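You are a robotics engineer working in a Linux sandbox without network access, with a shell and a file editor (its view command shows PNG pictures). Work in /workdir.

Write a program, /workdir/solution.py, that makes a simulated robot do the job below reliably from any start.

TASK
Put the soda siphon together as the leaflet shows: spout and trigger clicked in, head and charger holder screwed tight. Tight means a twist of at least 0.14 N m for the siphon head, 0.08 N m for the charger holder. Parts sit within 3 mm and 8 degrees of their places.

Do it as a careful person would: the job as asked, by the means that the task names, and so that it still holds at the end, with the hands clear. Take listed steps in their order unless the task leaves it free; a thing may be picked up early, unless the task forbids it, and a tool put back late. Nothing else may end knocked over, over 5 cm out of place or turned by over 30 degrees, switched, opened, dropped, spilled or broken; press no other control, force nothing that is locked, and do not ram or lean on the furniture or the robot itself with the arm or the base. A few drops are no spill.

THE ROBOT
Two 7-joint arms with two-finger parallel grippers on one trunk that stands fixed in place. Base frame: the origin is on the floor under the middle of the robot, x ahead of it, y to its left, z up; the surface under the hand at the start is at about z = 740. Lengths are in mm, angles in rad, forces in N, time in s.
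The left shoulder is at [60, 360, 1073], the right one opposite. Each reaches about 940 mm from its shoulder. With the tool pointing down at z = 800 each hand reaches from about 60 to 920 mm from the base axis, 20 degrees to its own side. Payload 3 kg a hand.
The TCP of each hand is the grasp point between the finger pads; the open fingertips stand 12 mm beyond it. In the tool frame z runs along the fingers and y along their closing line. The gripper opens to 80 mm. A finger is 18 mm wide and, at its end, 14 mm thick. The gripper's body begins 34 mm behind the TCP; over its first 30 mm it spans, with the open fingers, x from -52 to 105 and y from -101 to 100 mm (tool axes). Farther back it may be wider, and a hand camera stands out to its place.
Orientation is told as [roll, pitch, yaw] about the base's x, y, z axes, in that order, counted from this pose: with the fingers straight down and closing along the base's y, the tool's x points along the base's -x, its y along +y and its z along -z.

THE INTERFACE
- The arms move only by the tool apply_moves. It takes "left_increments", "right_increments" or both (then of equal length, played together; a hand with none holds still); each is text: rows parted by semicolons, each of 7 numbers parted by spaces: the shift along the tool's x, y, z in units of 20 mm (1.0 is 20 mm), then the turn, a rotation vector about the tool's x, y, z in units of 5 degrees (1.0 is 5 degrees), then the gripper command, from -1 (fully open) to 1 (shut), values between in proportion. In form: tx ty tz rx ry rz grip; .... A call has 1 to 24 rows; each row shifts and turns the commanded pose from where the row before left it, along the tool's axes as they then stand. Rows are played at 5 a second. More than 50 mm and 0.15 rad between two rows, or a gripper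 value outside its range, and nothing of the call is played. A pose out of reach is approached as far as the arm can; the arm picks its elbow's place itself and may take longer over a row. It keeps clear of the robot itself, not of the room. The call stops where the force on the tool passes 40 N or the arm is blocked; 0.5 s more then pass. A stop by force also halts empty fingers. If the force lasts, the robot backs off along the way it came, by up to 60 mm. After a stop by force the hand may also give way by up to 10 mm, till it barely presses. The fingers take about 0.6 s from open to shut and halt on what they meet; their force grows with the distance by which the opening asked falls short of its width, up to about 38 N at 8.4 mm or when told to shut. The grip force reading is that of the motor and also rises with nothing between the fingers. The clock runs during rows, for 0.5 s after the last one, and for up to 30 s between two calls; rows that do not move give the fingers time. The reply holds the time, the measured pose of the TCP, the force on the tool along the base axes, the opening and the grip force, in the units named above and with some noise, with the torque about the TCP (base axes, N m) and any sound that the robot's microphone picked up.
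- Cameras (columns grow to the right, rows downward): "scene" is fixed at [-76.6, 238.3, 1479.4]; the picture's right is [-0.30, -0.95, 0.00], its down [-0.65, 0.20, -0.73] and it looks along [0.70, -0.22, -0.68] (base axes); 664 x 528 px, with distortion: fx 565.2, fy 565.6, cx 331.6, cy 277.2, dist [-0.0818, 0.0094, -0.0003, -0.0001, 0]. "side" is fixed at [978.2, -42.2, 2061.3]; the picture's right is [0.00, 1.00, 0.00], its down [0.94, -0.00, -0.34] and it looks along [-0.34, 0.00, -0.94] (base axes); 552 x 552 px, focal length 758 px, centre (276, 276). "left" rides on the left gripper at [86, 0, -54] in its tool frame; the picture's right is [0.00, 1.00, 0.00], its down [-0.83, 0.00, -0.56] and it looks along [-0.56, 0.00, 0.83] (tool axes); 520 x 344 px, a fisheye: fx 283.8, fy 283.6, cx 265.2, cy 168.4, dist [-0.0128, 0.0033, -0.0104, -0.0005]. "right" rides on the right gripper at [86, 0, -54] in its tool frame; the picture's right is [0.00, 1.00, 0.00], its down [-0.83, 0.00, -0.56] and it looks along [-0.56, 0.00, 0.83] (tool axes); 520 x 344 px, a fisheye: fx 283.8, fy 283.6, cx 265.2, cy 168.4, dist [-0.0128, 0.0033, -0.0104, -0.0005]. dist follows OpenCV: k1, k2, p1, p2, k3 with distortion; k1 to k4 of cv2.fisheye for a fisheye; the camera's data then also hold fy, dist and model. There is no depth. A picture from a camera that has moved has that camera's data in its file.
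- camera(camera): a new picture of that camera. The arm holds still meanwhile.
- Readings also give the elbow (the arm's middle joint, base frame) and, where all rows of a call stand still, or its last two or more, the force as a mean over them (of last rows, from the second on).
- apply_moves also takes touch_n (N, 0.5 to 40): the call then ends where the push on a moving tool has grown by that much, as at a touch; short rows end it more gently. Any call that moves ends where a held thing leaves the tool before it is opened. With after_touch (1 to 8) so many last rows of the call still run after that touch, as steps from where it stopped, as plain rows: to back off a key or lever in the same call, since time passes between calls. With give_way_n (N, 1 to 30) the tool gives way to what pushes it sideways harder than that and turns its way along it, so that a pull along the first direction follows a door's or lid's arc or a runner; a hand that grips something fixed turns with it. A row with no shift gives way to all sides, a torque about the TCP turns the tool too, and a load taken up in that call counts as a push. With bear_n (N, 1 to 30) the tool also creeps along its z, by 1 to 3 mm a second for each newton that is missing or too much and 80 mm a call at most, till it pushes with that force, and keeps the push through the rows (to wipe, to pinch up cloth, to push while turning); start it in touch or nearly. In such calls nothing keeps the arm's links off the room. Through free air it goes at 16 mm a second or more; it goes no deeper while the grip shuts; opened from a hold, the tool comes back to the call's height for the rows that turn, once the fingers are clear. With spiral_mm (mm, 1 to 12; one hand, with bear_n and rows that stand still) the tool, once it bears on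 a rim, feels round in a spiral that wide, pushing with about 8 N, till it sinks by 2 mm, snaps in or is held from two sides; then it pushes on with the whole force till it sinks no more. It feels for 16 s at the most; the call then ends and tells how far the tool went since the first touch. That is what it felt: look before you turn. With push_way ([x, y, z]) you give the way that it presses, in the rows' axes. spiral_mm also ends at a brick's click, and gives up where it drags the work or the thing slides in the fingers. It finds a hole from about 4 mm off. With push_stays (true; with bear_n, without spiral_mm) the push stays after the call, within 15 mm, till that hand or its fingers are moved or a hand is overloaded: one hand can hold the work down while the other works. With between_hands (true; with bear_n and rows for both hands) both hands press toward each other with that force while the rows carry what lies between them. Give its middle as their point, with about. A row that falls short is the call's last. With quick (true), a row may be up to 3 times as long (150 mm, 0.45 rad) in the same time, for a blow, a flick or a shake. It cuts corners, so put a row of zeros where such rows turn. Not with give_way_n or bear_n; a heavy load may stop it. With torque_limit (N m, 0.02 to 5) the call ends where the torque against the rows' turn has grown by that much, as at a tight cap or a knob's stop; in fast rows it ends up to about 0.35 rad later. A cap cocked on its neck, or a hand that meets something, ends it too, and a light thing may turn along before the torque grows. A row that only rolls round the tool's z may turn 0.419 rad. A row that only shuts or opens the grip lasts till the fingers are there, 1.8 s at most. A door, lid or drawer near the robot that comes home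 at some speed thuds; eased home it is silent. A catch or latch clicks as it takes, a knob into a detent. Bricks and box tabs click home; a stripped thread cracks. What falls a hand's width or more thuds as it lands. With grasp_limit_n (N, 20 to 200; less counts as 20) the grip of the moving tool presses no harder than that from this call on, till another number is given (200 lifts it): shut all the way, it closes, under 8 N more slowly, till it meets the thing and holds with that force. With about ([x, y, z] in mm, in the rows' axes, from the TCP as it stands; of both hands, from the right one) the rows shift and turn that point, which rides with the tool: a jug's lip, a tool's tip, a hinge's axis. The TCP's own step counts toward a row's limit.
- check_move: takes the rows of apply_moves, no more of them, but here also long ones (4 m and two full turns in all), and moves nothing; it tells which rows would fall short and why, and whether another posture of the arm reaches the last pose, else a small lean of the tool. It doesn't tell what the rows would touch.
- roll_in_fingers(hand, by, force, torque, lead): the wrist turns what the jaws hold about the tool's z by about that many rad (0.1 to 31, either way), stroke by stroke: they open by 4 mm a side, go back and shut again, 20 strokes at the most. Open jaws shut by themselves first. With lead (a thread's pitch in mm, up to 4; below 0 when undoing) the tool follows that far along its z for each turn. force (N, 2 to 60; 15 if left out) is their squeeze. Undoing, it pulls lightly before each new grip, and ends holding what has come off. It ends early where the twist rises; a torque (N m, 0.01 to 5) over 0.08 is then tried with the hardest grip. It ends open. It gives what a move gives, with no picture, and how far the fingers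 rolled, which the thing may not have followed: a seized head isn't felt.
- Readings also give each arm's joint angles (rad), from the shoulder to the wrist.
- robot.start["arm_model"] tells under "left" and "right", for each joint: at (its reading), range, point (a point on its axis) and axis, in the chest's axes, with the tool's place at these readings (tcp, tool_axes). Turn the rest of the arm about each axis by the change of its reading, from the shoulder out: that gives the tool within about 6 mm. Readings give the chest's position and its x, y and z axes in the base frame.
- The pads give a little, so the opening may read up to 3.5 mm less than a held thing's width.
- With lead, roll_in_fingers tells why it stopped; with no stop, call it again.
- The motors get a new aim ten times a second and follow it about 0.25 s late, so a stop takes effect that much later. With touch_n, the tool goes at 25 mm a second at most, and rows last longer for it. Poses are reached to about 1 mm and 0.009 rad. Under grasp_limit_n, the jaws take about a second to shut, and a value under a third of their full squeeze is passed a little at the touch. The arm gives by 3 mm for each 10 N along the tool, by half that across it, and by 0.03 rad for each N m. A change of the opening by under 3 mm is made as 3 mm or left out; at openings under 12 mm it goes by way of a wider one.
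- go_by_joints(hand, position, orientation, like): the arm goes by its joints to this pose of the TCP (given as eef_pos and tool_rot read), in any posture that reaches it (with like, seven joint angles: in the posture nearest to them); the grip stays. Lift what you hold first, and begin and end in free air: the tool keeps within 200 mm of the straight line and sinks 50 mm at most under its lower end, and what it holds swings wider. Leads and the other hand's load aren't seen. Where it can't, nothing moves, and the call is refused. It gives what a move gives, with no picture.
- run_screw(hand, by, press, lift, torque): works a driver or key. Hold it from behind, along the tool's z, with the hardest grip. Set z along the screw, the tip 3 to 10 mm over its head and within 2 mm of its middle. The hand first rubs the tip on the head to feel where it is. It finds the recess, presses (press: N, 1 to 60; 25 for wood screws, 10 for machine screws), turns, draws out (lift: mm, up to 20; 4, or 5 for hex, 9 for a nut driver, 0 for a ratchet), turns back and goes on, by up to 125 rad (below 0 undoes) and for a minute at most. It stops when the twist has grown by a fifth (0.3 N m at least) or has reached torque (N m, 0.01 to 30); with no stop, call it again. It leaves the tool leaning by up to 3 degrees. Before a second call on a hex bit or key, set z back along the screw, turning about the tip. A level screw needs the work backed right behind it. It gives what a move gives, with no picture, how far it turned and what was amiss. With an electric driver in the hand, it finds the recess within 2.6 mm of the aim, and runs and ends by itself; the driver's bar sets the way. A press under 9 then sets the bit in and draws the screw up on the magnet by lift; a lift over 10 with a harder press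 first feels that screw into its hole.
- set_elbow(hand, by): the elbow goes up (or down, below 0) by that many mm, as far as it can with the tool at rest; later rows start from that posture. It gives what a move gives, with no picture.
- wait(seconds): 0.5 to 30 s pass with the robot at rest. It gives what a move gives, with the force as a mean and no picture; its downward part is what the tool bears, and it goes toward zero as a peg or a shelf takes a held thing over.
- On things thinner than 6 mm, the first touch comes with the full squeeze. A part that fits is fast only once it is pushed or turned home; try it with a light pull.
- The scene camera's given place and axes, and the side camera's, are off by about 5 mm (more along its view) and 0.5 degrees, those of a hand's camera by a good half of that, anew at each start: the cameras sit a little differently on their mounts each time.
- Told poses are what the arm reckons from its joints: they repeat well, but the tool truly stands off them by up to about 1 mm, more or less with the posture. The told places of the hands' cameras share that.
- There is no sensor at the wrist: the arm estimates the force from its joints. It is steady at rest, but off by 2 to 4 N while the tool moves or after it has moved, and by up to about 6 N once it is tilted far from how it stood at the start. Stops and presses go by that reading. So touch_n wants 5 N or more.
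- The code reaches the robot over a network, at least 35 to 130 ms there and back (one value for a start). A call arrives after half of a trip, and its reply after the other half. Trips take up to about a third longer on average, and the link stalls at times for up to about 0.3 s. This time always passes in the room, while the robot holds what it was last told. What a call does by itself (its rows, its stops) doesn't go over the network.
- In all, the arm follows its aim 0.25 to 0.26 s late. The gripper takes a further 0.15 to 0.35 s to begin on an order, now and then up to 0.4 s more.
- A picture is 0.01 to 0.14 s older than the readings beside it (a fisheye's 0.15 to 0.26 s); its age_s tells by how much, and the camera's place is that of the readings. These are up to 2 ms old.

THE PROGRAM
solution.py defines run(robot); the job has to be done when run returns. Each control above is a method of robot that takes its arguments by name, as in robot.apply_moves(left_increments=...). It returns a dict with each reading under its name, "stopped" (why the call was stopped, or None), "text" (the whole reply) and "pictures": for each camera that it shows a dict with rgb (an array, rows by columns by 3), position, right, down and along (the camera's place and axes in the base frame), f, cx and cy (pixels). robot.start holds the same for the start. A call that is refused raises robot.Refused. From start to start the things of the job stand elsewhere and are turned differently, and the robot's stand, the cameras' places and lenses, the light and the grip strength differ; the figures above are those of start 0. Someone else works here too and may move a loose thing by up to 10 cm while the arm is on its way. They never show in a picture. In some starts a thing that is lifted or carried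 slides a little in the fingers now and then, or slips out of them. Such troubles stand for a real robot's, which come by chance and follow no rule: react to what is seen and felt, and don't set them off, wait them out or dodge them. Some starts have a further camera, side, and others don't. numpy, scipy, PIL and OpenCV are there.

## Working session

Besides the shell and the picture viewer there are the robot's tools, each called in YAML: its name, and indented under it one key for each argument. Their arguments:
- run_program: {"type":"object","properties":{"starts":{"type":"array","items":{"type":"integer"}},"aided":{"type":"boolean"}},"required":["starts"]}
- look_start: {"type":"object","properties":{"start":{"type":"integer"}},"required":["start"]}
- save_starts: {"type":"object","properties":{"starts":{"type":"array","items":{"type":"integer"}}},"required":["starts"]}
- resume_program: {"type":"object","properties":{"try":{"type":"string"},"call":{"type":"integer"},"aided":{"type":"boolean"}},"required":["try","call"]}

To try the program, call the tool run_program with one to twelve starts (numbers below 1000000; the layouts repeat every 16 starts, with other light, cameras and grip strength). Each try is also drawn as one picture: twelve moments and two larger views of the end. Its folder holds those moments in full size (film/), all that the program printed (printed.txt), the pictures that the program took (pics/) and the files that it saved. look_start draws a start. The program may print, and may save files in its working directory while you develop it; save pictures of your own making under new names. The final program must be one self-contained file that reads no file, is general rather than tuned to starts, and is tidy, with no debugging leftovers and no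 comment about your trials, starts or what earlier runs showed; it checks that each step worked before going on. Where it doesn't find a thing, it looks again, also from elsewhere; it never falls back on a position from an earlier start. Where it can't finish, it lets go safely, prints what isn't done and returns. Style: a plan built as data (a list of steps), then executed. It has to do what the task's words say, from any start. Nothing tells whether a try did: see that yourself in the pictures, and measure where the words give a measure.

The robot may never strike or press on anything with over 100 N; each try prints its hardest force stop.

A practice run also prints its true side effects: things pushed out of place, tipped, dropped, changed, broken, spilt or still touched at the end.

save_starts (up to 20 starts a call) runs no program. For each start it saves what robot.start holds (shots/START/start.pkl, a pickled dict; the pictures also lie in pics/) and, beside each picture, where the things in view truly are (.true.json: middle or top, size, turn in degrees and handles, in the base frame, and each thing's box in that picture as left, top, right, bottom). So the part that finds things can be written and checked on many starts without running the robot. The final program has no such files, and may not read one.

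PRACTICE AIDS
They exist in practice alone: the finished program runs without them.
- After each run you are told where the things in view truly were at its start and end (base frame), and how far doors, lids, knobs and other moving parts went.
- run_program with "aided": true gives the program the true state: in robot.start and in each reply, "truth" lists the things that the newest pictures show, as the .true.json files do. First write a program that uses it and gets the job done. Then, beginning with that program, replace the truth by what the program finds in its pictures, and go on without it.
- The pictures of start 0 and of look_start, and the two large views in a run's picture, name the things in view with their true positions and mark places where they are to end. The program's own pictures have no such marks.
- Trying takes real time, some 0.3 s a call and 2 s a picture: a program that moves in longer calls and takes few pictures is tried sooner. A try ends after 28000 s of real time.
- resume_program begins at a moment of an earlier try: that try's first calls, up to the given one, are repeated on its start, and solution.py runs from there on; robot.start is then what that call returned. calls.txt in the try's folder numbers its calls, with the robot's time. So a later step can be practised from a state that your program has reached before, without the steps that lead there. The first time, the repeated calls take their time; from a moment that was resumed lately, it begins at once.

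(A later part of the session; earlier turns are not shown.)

```bash
cd /workdir && cat src/c_arm.py src/d_body.py src/e_vision.py
```

```text
# ---------------------------------------------------------------- the arms' shape and reach

FINGERTIP = 12.0
WRIST_BACK, WRIST_ASIDE = 207.0, 88.0
EASY_STRETCH, FULL_STRETCH = 700.0, 718.0
HAND_BODY = [box((-22, -103, -116), (22, 103, -35)), box((-53, -19, -92), (-20, 19, -50)),
             box((68, -17, -90), (108, 17, -50)), box((20, -12, -108), (75, 12, -70)),
             cylinder(34, -120, -92)]
HAND_BALLS = np.vstack([solid.balls(11) for solid in HAND_BODY])
FINGER = [box((-9, 0, -9), (9, 14, FINGERTIP)), box((-10, 6, -22), (10, 21, -9)), box((-11, 12, -37), (11, 27, -20))]
FINGER_BALLS = np.vstack([solid.balls(radius) for solid, radius in zip(FINGER, (2.5, 4, 5))])


def finger_solids(opening):
    return [solid.moved(turn(Z, side) @ shift(y=opening / 2)) for side in (0, 180) for solid in FINGER]


def finger_balls(opening):
    one = FINGER_BALLS + [0, opening / 2, 0, 0]
    return np.vstack([one, one * [1, -1, 1, 1]])


def carry_balls(frames, balls):
    """Balls riding on each of several frames."""
    frames = np.asarray(frames)
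    centres = balls[:, :3] @ frames[:, :3, :3].transpose(0, 2, 1) + frames[:, None, :3, 3]
    return np.concatenate([centres, np.broadcast_to(balls[:, 3:], centres.shape[:2] + (1,))], -1)


def lowest(frames, balls):
    """How far down the balls reach on each of several frames."""
    return (frames[:, 2, :3] @ balls[:, :3].T - balls[:, 3]).min(1) + frames[:, 2, 3]


class Arm:
    """Kinematics of one arm, for many postures at once."""

    def __init__(self, model, chest):
        self.at = np.array(model["at"])
        self.low, self.high = np.array(model["range"]).T
        self.points = carry(chest, model["point"])
        self.axes = unit(np.array(model["axis"]) @ chest[:3, :3].T)
        tool_axes = np.array(model["tool_axes"]).T
        self.tool = chest @ pose(model["tcp"], axes_zy(tool_axes[:, 2], tool_axes[:, 1]))
        self.shoulder = self.points[0]
        self.cross = np.array([np.cross(axis, np.eye(3)).T for axis in self.axes])
        self.link_balls = self.shape()
        self.foot = cylinder(140, -400, 140, pose(self.shoulder))

    def shape(self):
        """Balls round the links, by the joint that carries them."""
        def rod(a, b, radius):
            count = int(norm(b - a) // 45) + 2
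            return np.column_stack([np.linspace(a, b, count), np.full(count, radius)])

        point, axis = self.points, self.axes
        forearm = axis[4] * np.sign(np.dot(axis[4], point[4] - point[3]))
        wrist, back = point[4], -self.tool[:3, 2]
        flange = self.tool[:3, 3] + 160 * back
        outward = np.sign(self.shoulder[1])
        bulge = wrist - 80 * outward * axis[5] * np.sign(axis[5, 1])
        return {2: np.vstack([rod((point[1] + point[2]) / 2, point[2], 68),
                              rod(point[3] - 55 * axis[3], point[3] + 55 * axis[3], 64)]),
                4: np.vstack([rod(wrist - 384 * forearm, wrist - 200 * forearm, 60),
                              rod(wrist - 200 * forearm, bulge - 90 * forearm, 50),
                              rod(bulge - 90 * forearm, bulge, 50)]),
                5: np.vstack([rod(wrist, flange + 47 * back, 56), rod(flange, flange + 90 * back, 48)]),
                6: np.r_[carry(self.tool, (0, 58 * outward, -140)), 32][None]}

    def chain(self, joints):
        """How each link has moved from the model's posture."""
        moved, links = np.tile(np.eye(4), (len(joints), 1, 1)), []
        for angle, cross, point in zip((joints - self.at).T[..., None, None], self.cross, self.points):
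            step = np.tile(np.eye(4), (len(joints), 1, 1))
            step[:, :3, :3] += np.sin(angle) * cross + (1 - np.cos(angle)) * (cross @ cross)
            step[:, :3, 3] = point - step[:, :3, :3] @ point
            moved = moved @ step
            links.append(moved)
        return links

    def tools(self, joints):
        return self.chain(np.atleast_2d(joints))[-1] @ self.tool

    def balls(self, joints):
        links = self.chain(np.atleast_2d(joints))
        return np.concatenate([carry_balls(links[j], balls) for j, balls in self.link_balls.items()], 1)

    def margin(self, joints):
        """How far the postures are from the joints' ends and from a stretched elbow, in rad."""
        room = np.minimum(joints - self.low, self.high - joints)
        room[..., 3] = np.minimum(room[..., 3], joints[..., 3] - 0.52)
        return room.min(-1)

    def stretch(self, tools):
        """About how far the wrist is from the shoulder at each pose of the tool."""
        way = tools[:, :3, 3] - WRIST_BACK * tools[:, :3, 2] - self.shoulder
        along = np.sum(way * tools[:, :3, 2], 1)
        return np.hypot(along, norm(way - along[:, None] * tools[:, :3, 2]) - WRIST_ASIDE)

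    def within_reach(self, tools):
        """The poses, drawn level toward the shoulder as far as need be."""
        tools = np.array(tools)
        for _ in range(4):
            back = unit((self.shoulder - tools[:, :3, 3]) * [1, 1, 0])
            tools[:, :3, 3] += back * np.maximum(self.stretch(tools) - EASY_STRETCH, 0)[:, None]
        return tools

    def roll_room(self, joints):
        """How many degrees the tool can roll back and on."""
        rooms = np.degrees([joints[6] - self.low[6], self.high[6] - joints[6]]) - 12
        return rooms if np.dot(self.axes[6], self.tool[:3, 2]) > 0 else rooms[::-1]

    def elbow_up(self, targets):
        """A rough posture for each target, with the elbow up."""
        joints = np.tile([0.0, 0.3, 0.0, 1.6, 0.0, 1.3, 0.0], (len(targets), 1))
        way = targets[:, :3, 3] - WRIST_BACK * targets[:, :3, 2] - self.shoulder
        joints[:, 0] = np.arctan2(way[:, 1], way[:, 0]) * np.sign(self.axes[0, 2])
        links = self.chain(joints)
        have = links[6] @ self.tool
        roll = np.arctan2(*(np.sum(targets[:, :3, 0] * have[:, :3, axis], -1) for axis in (1, 0)))
        middle = (self.low[6] + self.high[6]) / 2
        roll *= np.sign(np.dot(self.axes[6], self.tool[:3, 2]))
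        joints[:, 6] = (roll - middle + np.pi) % (2 * np.pi) - np.pi + middle
        return np.clip(joints, self.low + 0.05, self.high - 0.05)

    def solve(self, targets, seeds=None, rounds=40):
        """Postures for the targets, and which of them are reached."""
        targets = np.asarray(targets)
        joints = self.elbow_up(targets) if seeds is None else np.array(np.broadcast_to(seeds, (len(targets), 7)))
        low, high = self.low + 0.03, self.high - 0.03
        low[3] = 0.5
        for index in range(rounds + 1):
            links = np.stack(self.chain(joints), 1)
            have = links[:, 6] @ self.tool
            spin = Rotation.from_matrix(targets[:, :3, :3] @ have[:, :3, :3].transpose(0, 2, 1)).as_rotvec()
            error = np.hstack([(targets[:, :3, 3] - have[:, :3, 3]) / 300, spin])
            if index == rounds or (index > 5 and np.abs(error).max() < 1e-4):
                break
            axes = np.einsum("njab,jb->nja", links[:, :, :3, :3], self.axes)
            points = np.einsum("njab,jb->nja", links[:, :, :3, :3], self.points) + links[:, :, :3, 3]
            jacobian = np.concatenate([np.cross(axes, have[:, None, :3, 3] - points) / 300, axes], 2)
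            solver = jacobian @ np.linalg.inv(jacobian.transpose(0, 2, 1) @ jacobian + 2e-3 * np.eye(6))
            wish = np.maximum(low + 0.3 - joints, 0) - np.maximum(joints - high + 0.3, 0)
            wish[:, 2] -= 0.3 * joints[:, 2]
            wish *= seeds is None and index < rounds - 12
            step = wish + np.einsum("njk,nk->nj", solver, error - np.einsum("njk,nj->nk", jacobian, wish))
            joints = np.clip(joints + step / np.maximum(1, np.abs(step).max(1, keepdims=True) / 0.35), low, high)
        return joints, (norm(error[:, :3]) < 1 / 300) & (norm(error[:, 3:]) < 0.005)


# ---------------------------------------------------------------- the robot's controls

CAMERA_MOUNT = pose((86.3, 0, -54.3), np.column_stack([Y, unit((-0.827, 0, -0.562)), unit((-0.562, 0, 0.827))]))
MOST_ROWS = 24


def camera_at(position, target, down):
    """The tool's pose that puts its camera at a position, looking at a target."""
    along = unit(np.subtract(target, position))
    return pose(position, axes_zy(along, down)) @ inverse(CAMERA_MOUNT)


class Body:
    """The robot's controls in terms of poses, with its newest readings."""

    def __init__(self, robot):
        self.robot = robot
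        self.readings = dict(robot.start)
        chest = pose(robot.start["chest position"], np.array(robot.start["chest axes"]).T)
        self.arms = {hand: Arm(robot.start["arm_model"][hand], chest) for hand in HANDS}
        self.sounds = []
        self.asked = dict.fromkeys(HANDS, WIDEST)
        self.mounts = dict.fromkeys(HANDS, CAMERA_MOUNT)
        self.offsets = dict.fromkeys(HANDS, np.zeros(3))
        self.errors = dict.fromkeys(HANDS, (np.zeros(3), np.eye(3)))

    def call(self, control, **arguments):
        try:
            reply = getattr(self.robot, control)(**arguments)
        except self.robot.Refused as refusal:
            raise Refusal(f"{control} was refused: {refusal}") from refusal
        self.readings.update(reply)
        self.sounds += [line for line in reply["text"].splitlines() if line.startswith("heard")]
        return reply

    def told(self, hand):
        axes = Rotation.from_euler("xyz", self.readings[f"{hand}_tool_rot"]).as_matrix()
        return pose(self.readings[f"{hand}_eef_pos"], axes @ TOOL_DOWN)

    def tool(self, hand):
        told, (way, spin) = self.told(hand), self.errors[hand]
        return pose(told[:3, 3] + way + self.offsets[hand], spin @ told[:3, :3])

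    def look(self, hand):
        """Takes a picture; the camera's place also tells the tool's pose more finely than the readings."""
        self.call("wait", seconds=0.5)
        picture = self.call("camera", camera=hand)["pictures"][hand]
        tool = pose(picture["position"], axes_zy(picture["along"], picture["down"])) @ inverse(CAMERA_MOUNT)
        told = self.told(hand)
        self.errors[hand] = (tool[:3, 3] - told[:3, 3], tool[:3, :3] @ told[:3, :3].T)
        return View(picture, hand, self.tool(hand), self.opening(hand), self.mounts[hand])

    def joints(self, hand):
        return np.array(self.readings[f"{hand}_joint angles"], float)

    def opening(self, hand):
        return self.readings[f"{hand}_opening"]

    def force(self, hand):
        return np.array(self.readings[f"{hand}_ft_force"], float)

    def twist(self, hand):
        return self.readings[f"{hand}_moment"][2]

    def play(self, hand, steps, **options):
        """Plays steps (poses, each in the frame of the one before); tells why they stopped."""
        grip = 1 - 2 * self.asked[hand] / WIDEST
        rows = [np.r_[step[:3, 3] / 20, np.degrees(rotation_between(np.eye(4), step)) / 5, grip] for step in steps]
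        for first in range(0, len(rows), MOST_ROWS):
            text = "; ".join(" ".join(f"{value:.4f}" for value in row) for row in rows[first:first + MOST_ROWS])
            stopped = self.call("apply_moves", **{f"{hand}_increments": text}, **options)["stopped"]
            if stopped:
                return stopped
        return None

    def follow(self, hand, targets, step=40.0, angle=0.14, **options):
        """Goes in straight lines through the targets."""
        path = [self.tool(hand)]
        for target in targets:
            path += between(path[-1], target, step, angle)
        return self.play(hand, [inverse(a) @ b for a, b in zip(path, path[1:])], **options)

    def rest(self, hand, rows=1, **options):
        return self.play(hand, [np.eye(4)] * rows, **options)

    def roll(self, hand, degrees, step=22.5, **options):
        count = int(max(1, np.ceil(abs(degrees) / step)))
        return self.play(hand, [turn(Z, degrees / count)] * count, **options)

    def jaws(self, hand, opening, **options):
        self.asked[hand] = float(np.clip(opening, 0, WIDEST))
        return self.rest(hand, **options)

    def swing(self, hand, target, joints):
        """Goes to the target by the joints."""
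        angles = Rotation.from_matrix(target[:3, :3] @ TOOL_DOWN).as_euler("xyz")
        return self.call("go_by_joints", hand=hand, position=(target[:3, 3] - self.offsets[hand]).tolist(),
                         orientation=angles.tolist(), like=np.asarray(joints).tolist())["stopped"]


# ---------------------------------------------------------------- pictures

def sample(image, pixels):
    pixels = np.asarray(pixels, np.float32)
    flat = pixels.reshape(-1, 2)
    width = 1024
    padded = np.pad(flat, ((0, -len(flat) % width + width), (0, 0))).reshape(-1, width, 2)
    values = cv2.remap(image, padded, None, cv2.INTER_LINEAR, borderMode=cv2.BORDER_REPLICATE)
    return values.reshape(-1, *image.shape[2:])[:len(flat)].reshape(pixels.shape[:-1] + image.shape[2:])


class View:
    """One picture of a hand's fisheye camera."""

    def __init__(self, picture, hand, tool, opening, mount=CAMERA_MOUNT):
        self.picture, self.hand, self.tool, self.opening = picture, hand, tool, opening
        self.rgb = picture["rgb"]
        self.focal = np.array([picture["f"], picture.get("fy", picture["f"])])
        self.centre = np.array([picture["cx"], picture["cy"]])
        self.lens = np.r_[np.asarray(picture["dist"])[::-1], 1.0]
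        self.frame = tool @ mount

    def recalibrated(self, mount, offset):
        return View(self.picture, self.hand, pose(offset) @ self.tool, self.opening, mount)

    @property
    def eye(self):
        return self.frame[:3, 3]

    def project(self, points):
        local = (points - self.eye) @ self.frame[:3, :3]
        angle = np.minimum(np.arctan2(norm(local[..., :2]), local[..., 2]), 1.3)
        return self.centre + self.focal * unit(local[..., :2]) * (angle * np.polyval(self.lens, angle ** 2))[..., None]

    def rays(self, pixels):
        """Directions in the camera's own axes."""
        flat = (pixels - self.centre) / self.focal
        angle = bent = norm(flat)
        for _ in range(8):
            angle = bent / np.polyval(self.lens, angle ** 2)
        return np.concatenate([unit(flat) * np.sin(angle)[..., None], np.cos(angle)[..., None]], -1)

    @cached_property
    def smooth(self):
        return cv2.GaussianBlur(self.rgb.astype(np.float32), (0, 0), 0.6)

    @cached_property
    def free(self):
        """Where the picture shows something other than the hand itself."""
        height, width = self.rgb.shape[:2]
        pixels = np.dstack(np.meshgrid(np.arange(width), np.arange(height)))
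        mask = (norm((pixels - self.centre) / self.focal) < 1.02).astype(np.uint8)
        mask[:3] = mask[-3:] = mask[:, :3] = mask[:, -3:] = 0
        for solid in finger_solids(self.opening) + HAND_BODY[:1]:
            corners = carry(self.tool @ solid.frame, lattice(-np.array(solid.half), solid.half, 8))
            cv2.fillConvexPoly(mask, cv2.convexHull(np.round(self.project(corners)).astype(np.int32)), 0)
        return cv2.erode(mask, np.ones((5, 5), np.uint8)).astype(np.float32)

    @cached_property
    def grain(self):
        """The edges' strength from 0 to 1, as a vector at twice the angle of their normal."""
        logs = np.log(self.smooth + 20)
        dx, dy = (cv2.Sobel(logs, cv2.CV_32F, k, 1 - k) / 8 for k in (1, 0))
        field = np.dstack([np.sum(dx * dx - dy * dy, 2), np.sum(2 * dx * dy, 2)])
        return field / (norm(field)[..., None] + 0.05 ** 2) * self.free[..., None]

    @cached_property
    def looks(self):
        """For each pixel: redness, yellowness, brightness against the picture's, and edges round it."""
        red, green, blue = np.log(self.smooth + 8).transpose(2, 0, 1)
        return np.dstack([red - green, green - blue, red - np.percentile(red, 75).astype(np.float32),
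                          cv2.GaussianBlur(norm(self.grain), (0, 0), 2.0)])

    def shows(self, points, blockers=()):
        seen = sample(self.free, self.project(points)) > 0.99
        for solid in blockers:
            if solid.distance(self.eye) > 10:
                seen &= ~solid.hides(points, self.eye)
        return seen

    def outline(self, shape, place, blockers=()):
        """The shape's edges in this picture: points in the shape's frame, pixels, normals, weights."""
        points, along, outer = shape.edges(carry(inverse(place), self.eye))
        world = carry(place, points)
        pixels = self.project(world)
        run = self.project(carry(place, points + 0.1 * along)) - pixels
        scale = norm(run) * 10 * norm(world - self.eye) / self.focal[0]
        seen = self.shows(world, blockers) & (scale > 0.25)
        weights = np.minimum(scale, 1) * np.where(outer, 1.0, 0.6)
        return points[seen], pixels[seen], unit(run[seen, ::-1] * [1, -1]), weights[seen]

    def contrast(self, pixels, normals, offsets):
        """How sharply the colour changes across each edge, at offsets along its normal, from 0 to 1."""
        lines = pixels[:, None] + normals[:, None] * offsets[:, None]
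        side = np.stack([normals[:, 1], -normals[:, 0]], 1)[:, None]
        ahead, behind = (sum(sample(self.smooth, lines + 0.7 * way * normals[:, None] + k * side) for k in (-1, 1)) / 2
                         for way in (1, -1))
        return norm(ahead - behind) / (norm(ahead + behind) / 2 + 60)


# ---------------------------------------------------------------- fitting a shape to pictures

@dataclass
class Fit:
    place: np.ndarray
    score: float


def best_of(fits):
    return max(fits, key=lambda found: found.score, default=Fit(np.eye(4), 0.0))


def nearest_edges(view, pixels, normals, reach):
    """For each edge point, the offset to the best edge close by, and how good that edge is."""
    offsets = np.arange(-np.ceil(2 * reach) - 1, np.ceil(2 * reach) + 1.1, 0.5)
    strength = view.contrast(pixels, normals, offsets)
    before, middle, after = strength[:, :-2], strength[:, 1:-1], strength[:, 2:]
    peaks = offsets[1:-1] + 0.25 * (after - before) / np.maximum(2 * middle - before - after, 1e-9)
    merit = np.where((middle >= before) & (middle > after), middle ** 2 / (middle ** 2 + 0.06 ** 2), 0)
    peaks = np.where(merit > 0, peaks, 0)
    best = (merit * middle ** 0.3 * np.exp(-0.5 * (peaks / reach) ** 2)).argmax(1)
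    rows = np.arange(len(best))
    return peaks[rows, best], merit[rows, best]


def fit(shape, start, views, spread, reach=4.0, blockers=(), pivot=None):
    """Moves a shape until its edges lie on those of the pictures.

    spread says how far it may shift (mm) and turn (degrees), along the base's axes or those of pivot.
    """
    pivot = pose(carry(start, shape.middle)) if pivot is None else pivot
    scale = np.array(spread, float) * np.r_[np.ones(3), np.radians(np.ones(3))]
    rest = inverse(pivot) @ start

    def placed(amounts):
        return pivot @ nudge(amounts * scale) @ rest

    amounts, score = np.zeros(6), 0.0
    for width in np.r_[np.geomspace(max(reach, 1.0), 1.0, 5), 1.0, 1.0]:
        place = placed(amounts)
        tried = np.array([placed(amounts + 0.01 * axis) for axis in np.eye(6)])
        rows = []
        for view in views:
            points, pixels, normals, weights = view.outline(shape, place, blockers)
            if len(points) > 5:
                moved = view.project(points @ tried[:, :3, :3].transpose(0, 2, 1) + tried[:, None, :3, 3])
                slopes = np.sum((moved - pixels) * normals, -1).T / 0.01
                rows.append((slopes, *nearest_edges(view, pixels, normals, width), weights))
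        if not rows:
            return Fit(start, 0.0)
        slopes, offsets, merit, weights = (np.concatenate(column) for column in zip(*rows))
        score = float(np.sum(weights * merit * np.exp(-0.5 * offsets ** 2)) / weights.sum())
        step = np.zeros(6)
        for _ in range(4):
            trust = weights * merit / (1 + ((offsets - slopes @ step) / (0.8 * width)) ** 2) ** 2 / width ** 2
            step = np.linalg.solve((slopes.T * trust) @ slopes + np.eye(6), (slopes.T * trust) @ offsets - amounts)
        amounts = amounts + step
    return Fit(placed(amounts), score)


# ---------------------------------------------------------------- calibration of the hand cameras

def match_views(views):
    """Pairs of rays that show the same spot: the two views' numbers, the two rays and their accuracy."""
    finder = cv2.SIFT_create(nfeatures=900, contrastThreshold=0.02)
    found = []
    for view in views:
        spots, marks = finder.detectAndCompute(cv2.cvtColor(view.rgb, cv2.COLOR_RGB2GRAY), view.free.astype(np.uint8))
        if len(spots) < 8:
            found.append(None)
            continue
        found.append((view.rays(np.array([spot.pt for spot in spots]) - 0.25),
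                      np.sqrt(marks / marks.sum(1, keepdims=True)), np.array([spot.size for spot in spots])))
    pairs = []
    for i, j in itertools.combinations([k for k, item in enumerate(found) if item], 2):
        base = views[j].eye - views[i].eye
        if not 40 < norm(base) < 450:
            continue
        (rays_i, marks_i, size_i), (rays_j, marks_j, size_j) = found[i], found[j]
        planes = unit(np.cross(base, rays_i @ views[i].frame[:3, :3].T))
        alike = np.where(np.abs(planes @ views[j].frame[:3, :3] @ rays_j.T) < 0.08, marks_i @ marks_j.T, 0)
        best = alike.argmax(1)
        second, first = np.sqrt(np.maximum(2 - 2 * np.sort(alike, 1)[:, -2:], 0)).T
        mutual = alike.argmax(0)[best] == np.arange(len(best))
        keep = np.flatnonzero((first < 0.75 * second) & (first < 0.49) & mutual)
        accuracy = (0.25 + 0.02 * (size_i[keep] + size_j[best[keep]])) / views[i].focal[0]
        pairs.append((np.full(len(keep), i), np.full(len(keep), j), rays_i[keep], rays_j[best[keep]], accuracy))
    if not pairs:
        raise Trouble("the pictures have nothing in common")
    return [np.concatenate(column) for column in zip(*pairs)]


def calibrate(views):
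    """Finds how each camera sits on its hand and how far the two arms' readings disagree.

    Also gives the spots in space that the pictures agree on.
    """
    first, second, rays_a, rays_b, accuracy = match_views(views)
    side = np.array([HANDS.index(view.hand) for view in views])
    told = np.array([view.tool @ CAMERA_MOUNT for view in views])
    mount_spread = np.array([4, 4, 4, 0.008, 0.008, 0.008])
    view_spread = np.array([0.15, 0.15, 0.15, 0.0003, 0.0003, 0.0003])

    def mounts(values):
        return np.array([nudge(six * mount_spread) for six in values[:12].reshape(2, 6)])

    def sight_lines(values):
        frames, own = told @ mounts(values)[side], values[15:].reshape(-1, 6) * view_spread
        eyes = frames[:, :3, 3] + np.outer(side - 0.5, values[12:15]) + own[:, :3]
        axes = Rotation.from_rotvec(own[:, 3:]).as_matrix() @ frames[:, :3, :3]
        return (eyes[first], np.einsum("nab,nb->na", axes[first], rays_a),
                eyes[second], np.einsum("nab,nb->na", axes[second], rays_b))

    def misses(values):
        eye_a, a, eye_b, b = sight_lines(values)
        base = unit(eye_b - eye_a)
        across_a, across_b = np.cross(base, a), np.cross(base, b)
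        return np.sum(across_a * b, 1) / np.hypot(norm(across_a), norm(across_b)) / accuracy

    values = np.zeros(15 + 6 * len(views))
    for index, width in enumerate((20, 8, 4, 2, 1.5, 1.5, 1.5, 1.5)):
        miss = misses(values)
        if index in (0, 3):
            slopes = np.column_stack([(misses(values + 1e-3 * axis) - miss) / 1e-3 for axis in np.eye(len(values))])
        weighted = slopes.T / (1 + (miss / width) ** 2) ** 2 / 3
        values -= np.linalg.solve(weighted @ slopes + np.eye(len(values)), weighted @ miss + values)
    eye_a, a, eye_b, b = sight_lines(values)
    normal = np.cross(a, b)
    depth = np.sum(np.cross(eye_b - eye_a, b) * normal, 1) / np.maximum(norm(normal) ** 2, 1e-9)
    good = (np.abs(misses(values)) < 2) & (norm(normal) > 0.2) & (depth > 80)
    return (dict(zip(HANDS, CAMERA_MOUNT @ mounts(values))), dict(zip(HANDS, np.outer((-0.5, 0.5), values[12:15]))),
            (eye_a + depth[:, None] * a)[good])
```

```bash
cd /workdir && cat src/f_finder.py src/h_scout.py src/z_plan.py
```

```text
# ---------------------------------------------------------------- finding things in pictures

FOUND, SURE = 0.36, 0.6
NEAREST, FARTHEST = 150.0, 1020.0


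def paint(name, looks):
    """How much some pixels look like the thing, from 0 to 1."""
    low, high = np.array(PAINTS[name], np.float32).T
    return np.prod(np.clip(0.5 + np.minimum(looks - low, high - looks) / np.float32(PAINT_BLUR), 0, 1), -1)


def judged(name, found, views, blockers):
    """A fit, marked down where the colour inside its outline is not the thing's."""
    points = carry(found.place, SHAPES[name].balls[:, :3])
    looks = np.concatenate([sample(view.looks, view.project(points[view.shows(points, blockers)])) for view in views])
    agreement = paint(name, looks).mean() if len(looks) else 0.0
    return Fit(found.place, found.score * min(1.0, 0.4 + 2 * agreement))


def likely_spots(name, rest, views, middle, radius):
    """The places round a middle where the pictures agree on the thing's colour, best first."""
    shape, step = SHAPES[name], 4.0
    line = np.arange(-radius, radius + step, step)
    spots = (middle + np.dstack([*np.meshgrid(line, line), np.zeros((len(line),) * 2)])).astype(np.float32)
    top = carry(rest, shape.points)[:, 2].max()
    total = np.zeros(spots.shape[:2] + (2,)) + [0, 1]
    for view in views:
        image = np.dstack([paint(name, view.looks) * view.free, view.free])
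        for height in (0.5 * top, 0.85 * top):
            total += sample(image, view.project(spots + np.float32(height * Z)))
    agreed, width = total[..., 0] / total[..., 1], max(np.median(shape.size) / 4, 6) / step
    agreed = ndimage.gaussian_filter(agreed, 0.7 * width) - 0.8 * ndimage.gaussian_filter(agreed, 2.5 * width)
    peaks = (agreed == ndimage.maximum_filter(agreed, int(4 * max(width, 3)) + 1)) & (agreed > 0.15 * agreed.max())
    return spots[peaks][np.argsort(-agreed[peaks])].astype(float)


def nearest_views(views, point, blockers, count=8):
    showing = [view for view in views if view.shows(point[None], blockers)[0]]
    return sorted(showing, key=lambda view: norm(view.eye - point))[:count]


def slide(shape, starts, views, shifts, step, blockers):
    """Each start, shifted to where its outline matches the pictures best; the best of them first."""
    marks, totals = np.zeros((len(starts), len(shifts))), np.full(len(starts), 1.0)
    for view in views:
        blur = 0.35 * step * view.focal[0] / norm(view.eye - starts[0][:3, 3])
        grain = cv2.GaussianBlur(view.grain, (0, 0), blur)
        for index, start in enumerate(starts):
            outline = view.outline(shape, start, blockers)
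            points, pixels, normals, weights = (column[::max(1, len(column) // 60)] for column in outline)
            slopes = view.project(carry(start, points)[:, None] + np.eye(3)) - pixels[:, None]
            wanted = np.column_stack([normals[:, 0] ** 2 - normals[:, 1] ** 2, 2 * normals[:, 0] * normals[:, 1]])
            marks[index] += np.einsum("psk,pk->s", sample(grain, pixels[:, None] + shifts @ slopes),
                                      wanted * weights[:, None])
            totals[index] += weights.sum()
    return [pose(shifts[marks[k].argmax()]) @ starts[k] for k in np.argsort(-marks.max(1) / totals)]


def track(shape, starts, shifts, views, spread, blockers, pivot=None):
    """Fits a shape where it was, at the first start, unless another start or a shift of it fits clearly better."""
    still = fit(shape, starts[0], views, spread, 4.0, blockers, pivot)
    moved = best_of(fit(shape, start, views, spread, 3.0, blockers, pivot)
                    for start in slide(shape, starts, views, shifts, 2.0, blockers)[:2])
    return moved if moved.score > still.score + 0.03 else still


def spins_unseen(name, place):
    return name in ROUND and abs(place[2, 2]) > 0.99


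def lies_flat(name, place):
    """Whether a thing has one of its known sides up."""
    up = np.array([norm(place[2, :2]), 0, place[2, 2]]) if name in ROUND else place[2, :3]
    return (unit(USUAL_RESTS[name] + FALLEN_RESTS[name]) @ up).max() > 0.997


def freedom(name, place, scene):
    """How far a loose thing may be off a guess: unless it lies flat on the table, it may be raised or lean."""
    spin = 0 if spins_unseen(name, place) else 6
    on_table = carry(place, SHAPES[name].points)[:, 2].min() < scene.table + 5 and not scene.on_block(name, place)
    return (3, 3, 0.3, 0, 0, spin) if on_table and lies_flat(name, place) else (3, 3, 4, 6, 6, spin)


def examine(name, rests, spot, views, scene):
    """The best fit of a thing near a spot."""
    shape, blockers = SHAPES[name], scene.blockers(name)
    views = nearest_views(views, spot + carry(rests[0], shape.middle), blockers)
    if len(views) < 2:
        return best_of([])
    radius = 10 + 0.4 * np.ptp(carry(rests[0], shape.points)[:, :2], axis=0).max()
    step = max(3.0, radius / 11)
    starts = [pose(spot) @ turn(Z, yaw) @ rest for rest in rests
              for yaw in ([0] if spins_unseen(name, rest) else range(0, 360, 15))]
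    shifts = lattice((-radius, -radius, 0), (radius, radius, 0), step)
    if any(scene.on_block(name, start) for start in starts):
        shifts = np.vstack([shifts, shifts + PLATE_TOP * Z])
    fits = (fit(shape, start, views, freedom(name, start, scene), 4.0, blockers)
            for start in slide(shape, starts, views[:5], shifts, step, blockers)[:4])
    found = best_of(found for found in fits if scene.may_be_at(name, found.place))
    if found.score > 0:
        found = fit(shape, found.place, views, freedom(name, found.place, scene), 3.0, blockers)
    return judged(name, found, views, blockers)


def find(name, ups, views, scene, middle, radius):
    """The best fit of a thing that lies with one of some sides up, within a radius of a middle."""
    rests = [SHAPES[name].resting(up) for up in ups]
    spots = likely_spots(name, rests[0], views, np.r_[middle[:2], scene.table], radius)
    spots = [spot for spot in spots
             if NEAREST < spot[0] < FARTHEST and scene.has_room(name, np.r_[spot + 12 * Z, 3][None], ["block"])]
    return best_of(examine(name, rests, spot, views, scene) for spot in spots[:4 if name == "bottle" else 7])


def slants(name):
    """Sides that may be up when a thing is propped on another."""
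    step = min(30, 1500 / SHAPES[name].size.max()) if name in ROUND else 30
    return [np.cos(tilt) * Z + np.sin(tilt) * heading(way) for tilt in np.radians(np.arange(step, 175, step))
            for way in ([0] if name in ROUND else np.arange(0, 350, step / np.sin(tilt)))]


def find_propped(name, views, scene, middle, radius):
    """The best fit of a thing that leans on another or lies on top of the block, marked down as less likely."""
    fits = [find(name, [up], views, scene, middle, radius) for up in slants(name)]
    if scene.knows("block"):
        higher, top = replace(scene, table=scene.table + BLOCK_TOP), carry(scene.places["block"], (0, 45, 0))
        fits += [find(name, [up], views, higher, top, 90) for up in USUAL_RESTS[name] + FALLEN_RESTS[name]]
    found = best_of(fits)
    return Fit(found.place, 0.88 * found.score)


def find_leaflet(spots, table):
    """Solids for the leaning leaflet and for the unseen room behind it."""
    spots = spots[spots[:, 2] > table + 15]
    if len(spots) < 50:
        return []
    corners = spots[np.random.default_rng(0).integers(len(spots), size=(400, 3))]
    normals = unit(np.cross(corners[:, 1] - corners[:, 0], corners[:, 2] - corners[:, 0]))
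    near = np.abs(normals @ spots.T - np.sum(normals * corners[:, 0], 1)[:, None]) < 3
    sheet = spots[near[(near.sum(1) * (np.abs(np.abs(normals[:, 2]) - 0.5) < 0.35)).argmax()]]
    if len(sheet) < 50:
        return []
    middle = sheet.mean(0)
    normal = np.linalg.svd(sheet - middle, full_matrices=False)[2][2]
    axes = axes_zy(normal * np.sign(normal[2]), Z)
    foot = middle - axes[:, 1] * (middle[2] - table) / axes[2, 1]
    ends = np.percentile((sheet - foot) @ axes[:, 0], (0.5, 99.5))
    far = norm(foot[:2] + np.outer(ends, axes[:2, 0])).argmax()
    low, high = ends + np.where(np.arange(2) == far, 300, 32) * (-1, 1)
    depth, height = LEAFLET_LENGTH * norm(axes[:2, 1]), LEAFLET_LENGTH * axes[2, 1]
    level = pose(foot, axes_zy(Z, axes[:, 1]))
    return [box((low, 0, -60), (high, LEAFLET_LENGTH, 1), pose(foot, axes)),
            box((low, depth, 0), (high, 1000, height), level),
            box((low - 200, depth + 60, 0), (high + 200, 1000, height), level)]


# ---------------------------------------------------------------- looking for things and at them

# Sights of the left hand, mirrored for the right: x of the spot looked at, the view's heading, its lean.
SWEEP = [(350, 0, 10), (560, 0, 35), (820, -15, 38), (760, -70, 22), (560, -90, 35), (360, -130, 28),
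         (480, 180, 25), (420, 70, 25), (720, 35, 25)]
OVERVIEW = (260, 40, -160)
SEARCH_ORDER = ("bottle", "tube", "head", "holder", "sleeve", "seal", "trigger", "spout", "charger")


class Scout:
    """Finds and measures the things with the hand cameras."""

    def __init__(self, pilot):
        self.pilot, self.body, self.scene = pilot, pilot.body, pilot.scene
        self.middle = np.array([580.0, 0.0, 0.0])
        self.sightings = {}

    def tour(self, hand, sights, height=400.0):
        """Pictures of the table from free air; a sight is x, y, heading and lean."""
        self.pilot.park(OTHER[hand])
        arm, views = self.body.arms[hand], []
        if not self.pilot.loads[hand]:
            self.pilot.rise(hand)
            self.body.jaws(hand, WIDEST)
        for x, y, way, lean in sights:
            spot, way = np.array([x, y, self.scene.table]), heading(way)
            tool = camera_at(spot + height * (Z - way * np.tan(np.radians(lean))), spot, way)[None]
            tool = raised(tool, self.pilot.lift_needed(tool, rider(WIDEST, self.pilot.loads[hand])))
            tool = arm.within_reach(tool)
            joints, ok = arm.solve(tool)
            if ok[0] and arm.margin(joints)[0] > 0.05:
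                try:
                    self.pilot.swing(hand, tool[0], joints[0], 0)
                except Refusal:
                    continue
                views.append(self.body.look(hand))
        return views

    def sweep(self):
        return [view for hand, side in zip(HANDS, (1, -1))
                for view in self.tour(hand, [(x, self.middle[1], side * way, lean) for x, way, lean in SWEEP])]

    def look_round(self, spot):
        hand = min(HANDS, key=lambda h: norm(self.body.arms[h].shoulder - spot) + 200 * bool(self.pilot.loads[h]))
        outward = bearing(spot - self.body.arms[hand].shoulder)
        return self.tour(hand, [(*spot[:2], outward + way, lean)
                                for way, lean in ((-120, 20), (-55, 25), (0, 12), (0, 35), (55, 25), (120, 20))])

    def survey(self):
        """Finds the bottle, looks the table over round it, calibrates the cameras and finds all things."""
        views = []
        for hand, side in zip(HANDS, (1, -1)):
            views += self.tour(hand, [(520, side * y, 0, 15) for y in OVERVIEW], 520)
            bottle = find("bottle", [Z], views, self.scene, self.middle, 650)
            if bottle.score > FOUND:
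                self.middle[1] = bottle.place[1, 3]
                break
        views = self.sweep()
        self.body.mounts, offsets, spots = calibrate(views)
        views = [view.recalibrated(self.body.mounts[view.hand], offsets[view.hand]) for view in views]
        self.body.offsets = {hand: self.body.offsets[hand] + offsets[hand] for hand in HANDS}
        self.map(views, spots)

    def map(self, views, spots):
        self.scene.clutter = find_leaflet(spots, self.scene.table)
        for name in SEARCH_ORDER:
            self.spot(name, views, self.middle, 450)
        if not self.scene.knows("bottle"):
            raise Missing("the bottle is nowhere to be seen")
        rises = [fit(SHAPES[name], place, self.sightings[name], (2, 2, 4, 0, 0, 0), 3.0,
                     self.scene.blockers(name)).place[2, 3] - place[2, 3]
                 for name, place in self.scene.places.items() if not self.scene.on_block(name, place)]
        self.scene.table += np.median(rises)
        self.scene.places = {name: raised(place, np.median(rises)) for name, place in self.scene.places.items()}
        self.scene.ground = np.array([carry(place, SHAPES[name].middle) for name, place in self.scene.places.items()])

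    def spot(self, name, views, middle, radius, fallen=False):
        """Looks for a thing in some views; one that may have fallen can lie any way, or in its place."""
        fits, rests = [], [USUAL_RESTS[name]] + [[up] for up in FALLEN_RESTS[name] if fallen]
        if name == "tube" and self.spot("block", views, middle, radius):
            place, blockers = self.scene.places["block"] @ TUBE_HOLE, self.scene.blockers(name)
            near = nearest_views(views, carry(place, SHAPES[name].middle), blockers)
            if self.scene.may_be_at(name, place):
                fits.append(fit(SHAPES[name], place, near, (2, 2, 1, 1, 1, 0), 3.0, blockers))
        if best_of(fits).score < FOUND:
            fits += [find(name, ups, views, self.scene, middle, radius) for ups in rests]
        if fallen and self.scene.was_over_home(name) and (near := nearest_views(views, self.scene.home(name)[:3, 3], [])):
            fits.append(judged(name, self.measure(name, self.scene.home(name), near), near, self.screens([name])))
        if fallen and best_of(fits).score < SURE:
            fits.append(find_propped(name, views, self.scene, middle, radius))
        found = best_of(fits)
        if found.score < FOUND:
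            return False
        self.scene.note(name, found.place)
        self.sightings[name] = nearest_views(views, carry(found.place, SHAPES[name].middle), self.scene.blockers(name))
        return True

    def need(self, name):
        """Looks for a lost thing: round where it was last, then over the whole table."""
        if self.scene.knows(name):
            return
        last = carry(self.scene.places[name], SHAPES[name].middle) if name in self.scene.places else None
        if not (last is not None and self.spot(name, self.look_round(last), last, 220, name in JOINTS)
                or self.spot(name, self.sweep(), self.middle, 550, name in JOINTS)):
            raise Missing(f"the {name} is nowhere to be seen")
        if name == "bottle" and "head" in self.scene.siphon:
            self.follow_siphon(self.sightings[name], 180)

    def confirm(self, name, hand):
        """Measures a loose part from close above; gives its place if that is much as it was known."""
        view, shape, place = self.body.look(hand), SHAPES[name], self.scene.places[name]
        spread, blockers = freedom(name, place, self.scene), self.scene.blockers(name)
        found = best_of(fit(shape, start, [view], spread, 6.0, blockers)
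                        for start in [place] + [place @ twin for twin in TWINS.get(name, [])])
        if found.score < FOUND:
            self.scene.doubt(name)
            raise Trouble(f"the {name} is not where it was")
        found = fit(shape, found.place, [view] + self.sightings[name], spread, 2.0, blockers)
        self.scene.note(name, found.place)
        if norm(carry(found.place, shape.points) - carry(place, shape.points)).max() > 12:
            self.sightings[name] = []
            raise Trouble(f"the {name} lies otherwise than it did")
        return found.place

    def screens(self, without=()):
        """The hands, their loads and the siphon, as far as they hide other things."""
        solids = self.scene.cores(set(self.scene.siphon) - set(without))
        for hand, load in self.pilot.loads.items():
            solids += self.pilot.hand_solids(hand)
            if load and load.name not in without:
                solids += [solid.moved(self.pilot.held_place(hand)) for solid in SHAPES[load.name].core]
        return solids

    def follow_load(self, hand, views):
        """Measures how a part sits between the fingers, where it may have slid or swung."""
        load, tool = self.pilot.loads[hand], self.body.tool(hand)
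        starts = [tool @ turn(Y, angle) @ load.seat for angle in sorted(range(-40, 41, 5), key=abs)]
        found = track(SHAPES[load.name], starts, lattice((-14, 0, -14), (14, 0, 14), 2) @ tool[:3, :3].T, views,
                      (2, 0.6, 2, 1.5, 4, 1.5), self.screens([load.name]), tool)
        if found.score < FOUND:
            raise Trouble(f"the {load.name} cannot be made out in the {hand} hand")
        load.grip = replace(load.grip, pose=inverse(found.place) @ tool)

    def follow_siphon(self, views, most_turn=28, covers=()):
        """Measures where the siphon stands and, once it has its head, how it is turned."""
        if "head" in self.scene.siphon:
            name, spread = "head", (2, 2, 0.5, 0, 0, 4)
            spins = sorted(range(-most_turn, most_turn + 1, 4), key=abs) + [180] * (self.scene.siphon[-1] == "head")
        else:
            name, spread, spins = "bottle", (2, 2, 0, 0, 0, 0), [0]
        place = self.scene.places[name]
        found = track(SHAPES[name], [place @ turn(Z, spin) for spin in spins], lattice((-16, -16, 0), (16, 16, 0), 2),
                      views, spread, [*self.screens([name]), *covers], place)
        if found.score < FOUND:
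            self.scene.away.add("bottle")
            raise Trouble("the siphon is not where it was")
        self.scene.note(name, found.place)
        self.scene.places["bottle"][2, 3] = self.scene.table

    def measure(self, name, place, views):
        """Fits a part that should sit in the siphon at about a place, but may stand high or lean."""
        shape, blockers = SHAPES[name], self.screens([name])
        starts = [place] + [place @ turn(heading(way), 18) for way in range(0, 360, 45)]
        spread = (2, 2, 3, 4, 4, 3 * (name not in ROUND))
        found = track(shape, starts, lattice((-6, -6, -2), (6, 6, 14), 2), views, spread, blockers)
        looks_like_its_seat = name == "seal"
        return judged(name, found, views, blockers) if looks_like_its_seat else found

    def watch(self, hand, point, tools, within=()):
        """Posts the other hand where its camera sees a point from the side, clear of some poses of this one."""
        opening = self.body.opening(hand)
        busy = self.pilot.arm_solids(hand) + [solid for tool in tools for solid in hand_solids(tool, opening)]
        screens = [solid for solid in self.scene.hulls(set(self.scene.siphon) - set(within))
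                   if solid.distance(point) > 0] + self.pilot.hand_solids(hand) + self.scene.clutter[:1]
        ways, costs = [], []
        for distance, dip, way in itertools.product((190, 230, 280, 340), (12, 25, 38, 50), range(0, 360, 15)):
            sight = heading(way) * np.cos(np.radians(dip)) - Z * np.sin(np.radians(dip))
            eye = point - distance * sight
            if not any(solid.hides(point[None], eye)[0] for solid in screens):
                tool = camera_at(eye, point, Z)
                ways.append([pose(-60 * heading(way)) @ tool, tool])
                costs.append(distance / 40 + 3 * (dip > 40) + 4 * (1 - abs(sight @ tools[0][:3, 1])))
        solids = self.scene.solids() + [solid.grown(15) for solid in busy]
        route = best_route(self.pilot.routes(OTHER[hand], ways, rider(WIDEST), solids, np.array(costs)))
        if not route:
            raise Trouble(f"the {OTHER[hand]} hand finds no place to watch from")
        self.body.jaws(route.hand, WIDEST)
        self.pilot.enter(route, 2)
        self.pilot.exits[route.hand] = route.poses[1]

    def both_look(self, hand):
        return [self.body.look(hand), self.body.look(OTHER[hand])]


# ---------------------------------------------------------------- the plan

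ATTEMPTS, SEARCHES = 12, 3
BAD_SUMS = (ValueError, LookupError, QhullError)  # what a fit or a plan may raise on poor data


@dataclass(frozen=True)
class Step:
    text: str
    action: object
    parts: tuple = ()


PLAN = [
    Step("find the parts", Fitter.survey),
    Step("put the sleeve into the bottle's neck", Fitter.put_in, ("sleeve",)),
    Step("put the seal into the neck", Fitter.put_in, ("seal",)),
    Step("put the dip tube through the seal", Fitter.put_in, ("tube",)),
    *(Step(f"have the {name} within easy reach", Fitter.make_handy, (name,))
      for name in ("spout", "trigger", "charger", "holder")),
    Step("set the head on the neck", Fitter.put_in, ("head",)),
    Step("screw the head tight", Fitter.screw, ("head",)),
    Step("click the spout in", Fitter.put_in, ("spout",)),
    Step("click the trigger in", Fitter.put_in, ("trigger",)),
    Step("stand the charger in the head", Fitter.put_in, ("charger",)),
    Step("set the holder over the charger", Fitter.put_in, ("holder",)),
    Step("screw the holder tight", Fitter.screw, ("holder",)),
]
LAST_STEP = Step("take the hands clear", Fitter.clear_away)


def carry_out(step, fitter):
    """Tries a step until it has worked, now and then from a new grip; tells whether it has."""
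    fitter.start_afresh()
    searches = 0
    for attempt in range(ATTEMPTS):
        try:
            if attempt:
                fitter.recover(new_grip=attempt % 3 == 0)
            step.action(fitter, *step.parts)
            return True
        except (Trouble, *BAD_SUMS) as trouble:
            print(f"Trying to {step.text}: {trouble}")
            searches += isinstance(trouble, Missing)
            if searches == SEARCHES:
                break
    return False


def run(robot):
    fitter = Fitter(Porter(Scout(Pilot(Body(robot), Scene()))))
    undone = list(itertools.dropwhile(lambda step: carry_out(step, fitter), PLAN))
    if not carry_out(LAST_STEP, fitter):
        undone.append(LAST_STEP)
    print("Not done: " + "; ".join(step.text for step in undone) if undone else "The siphon is put together.")
```

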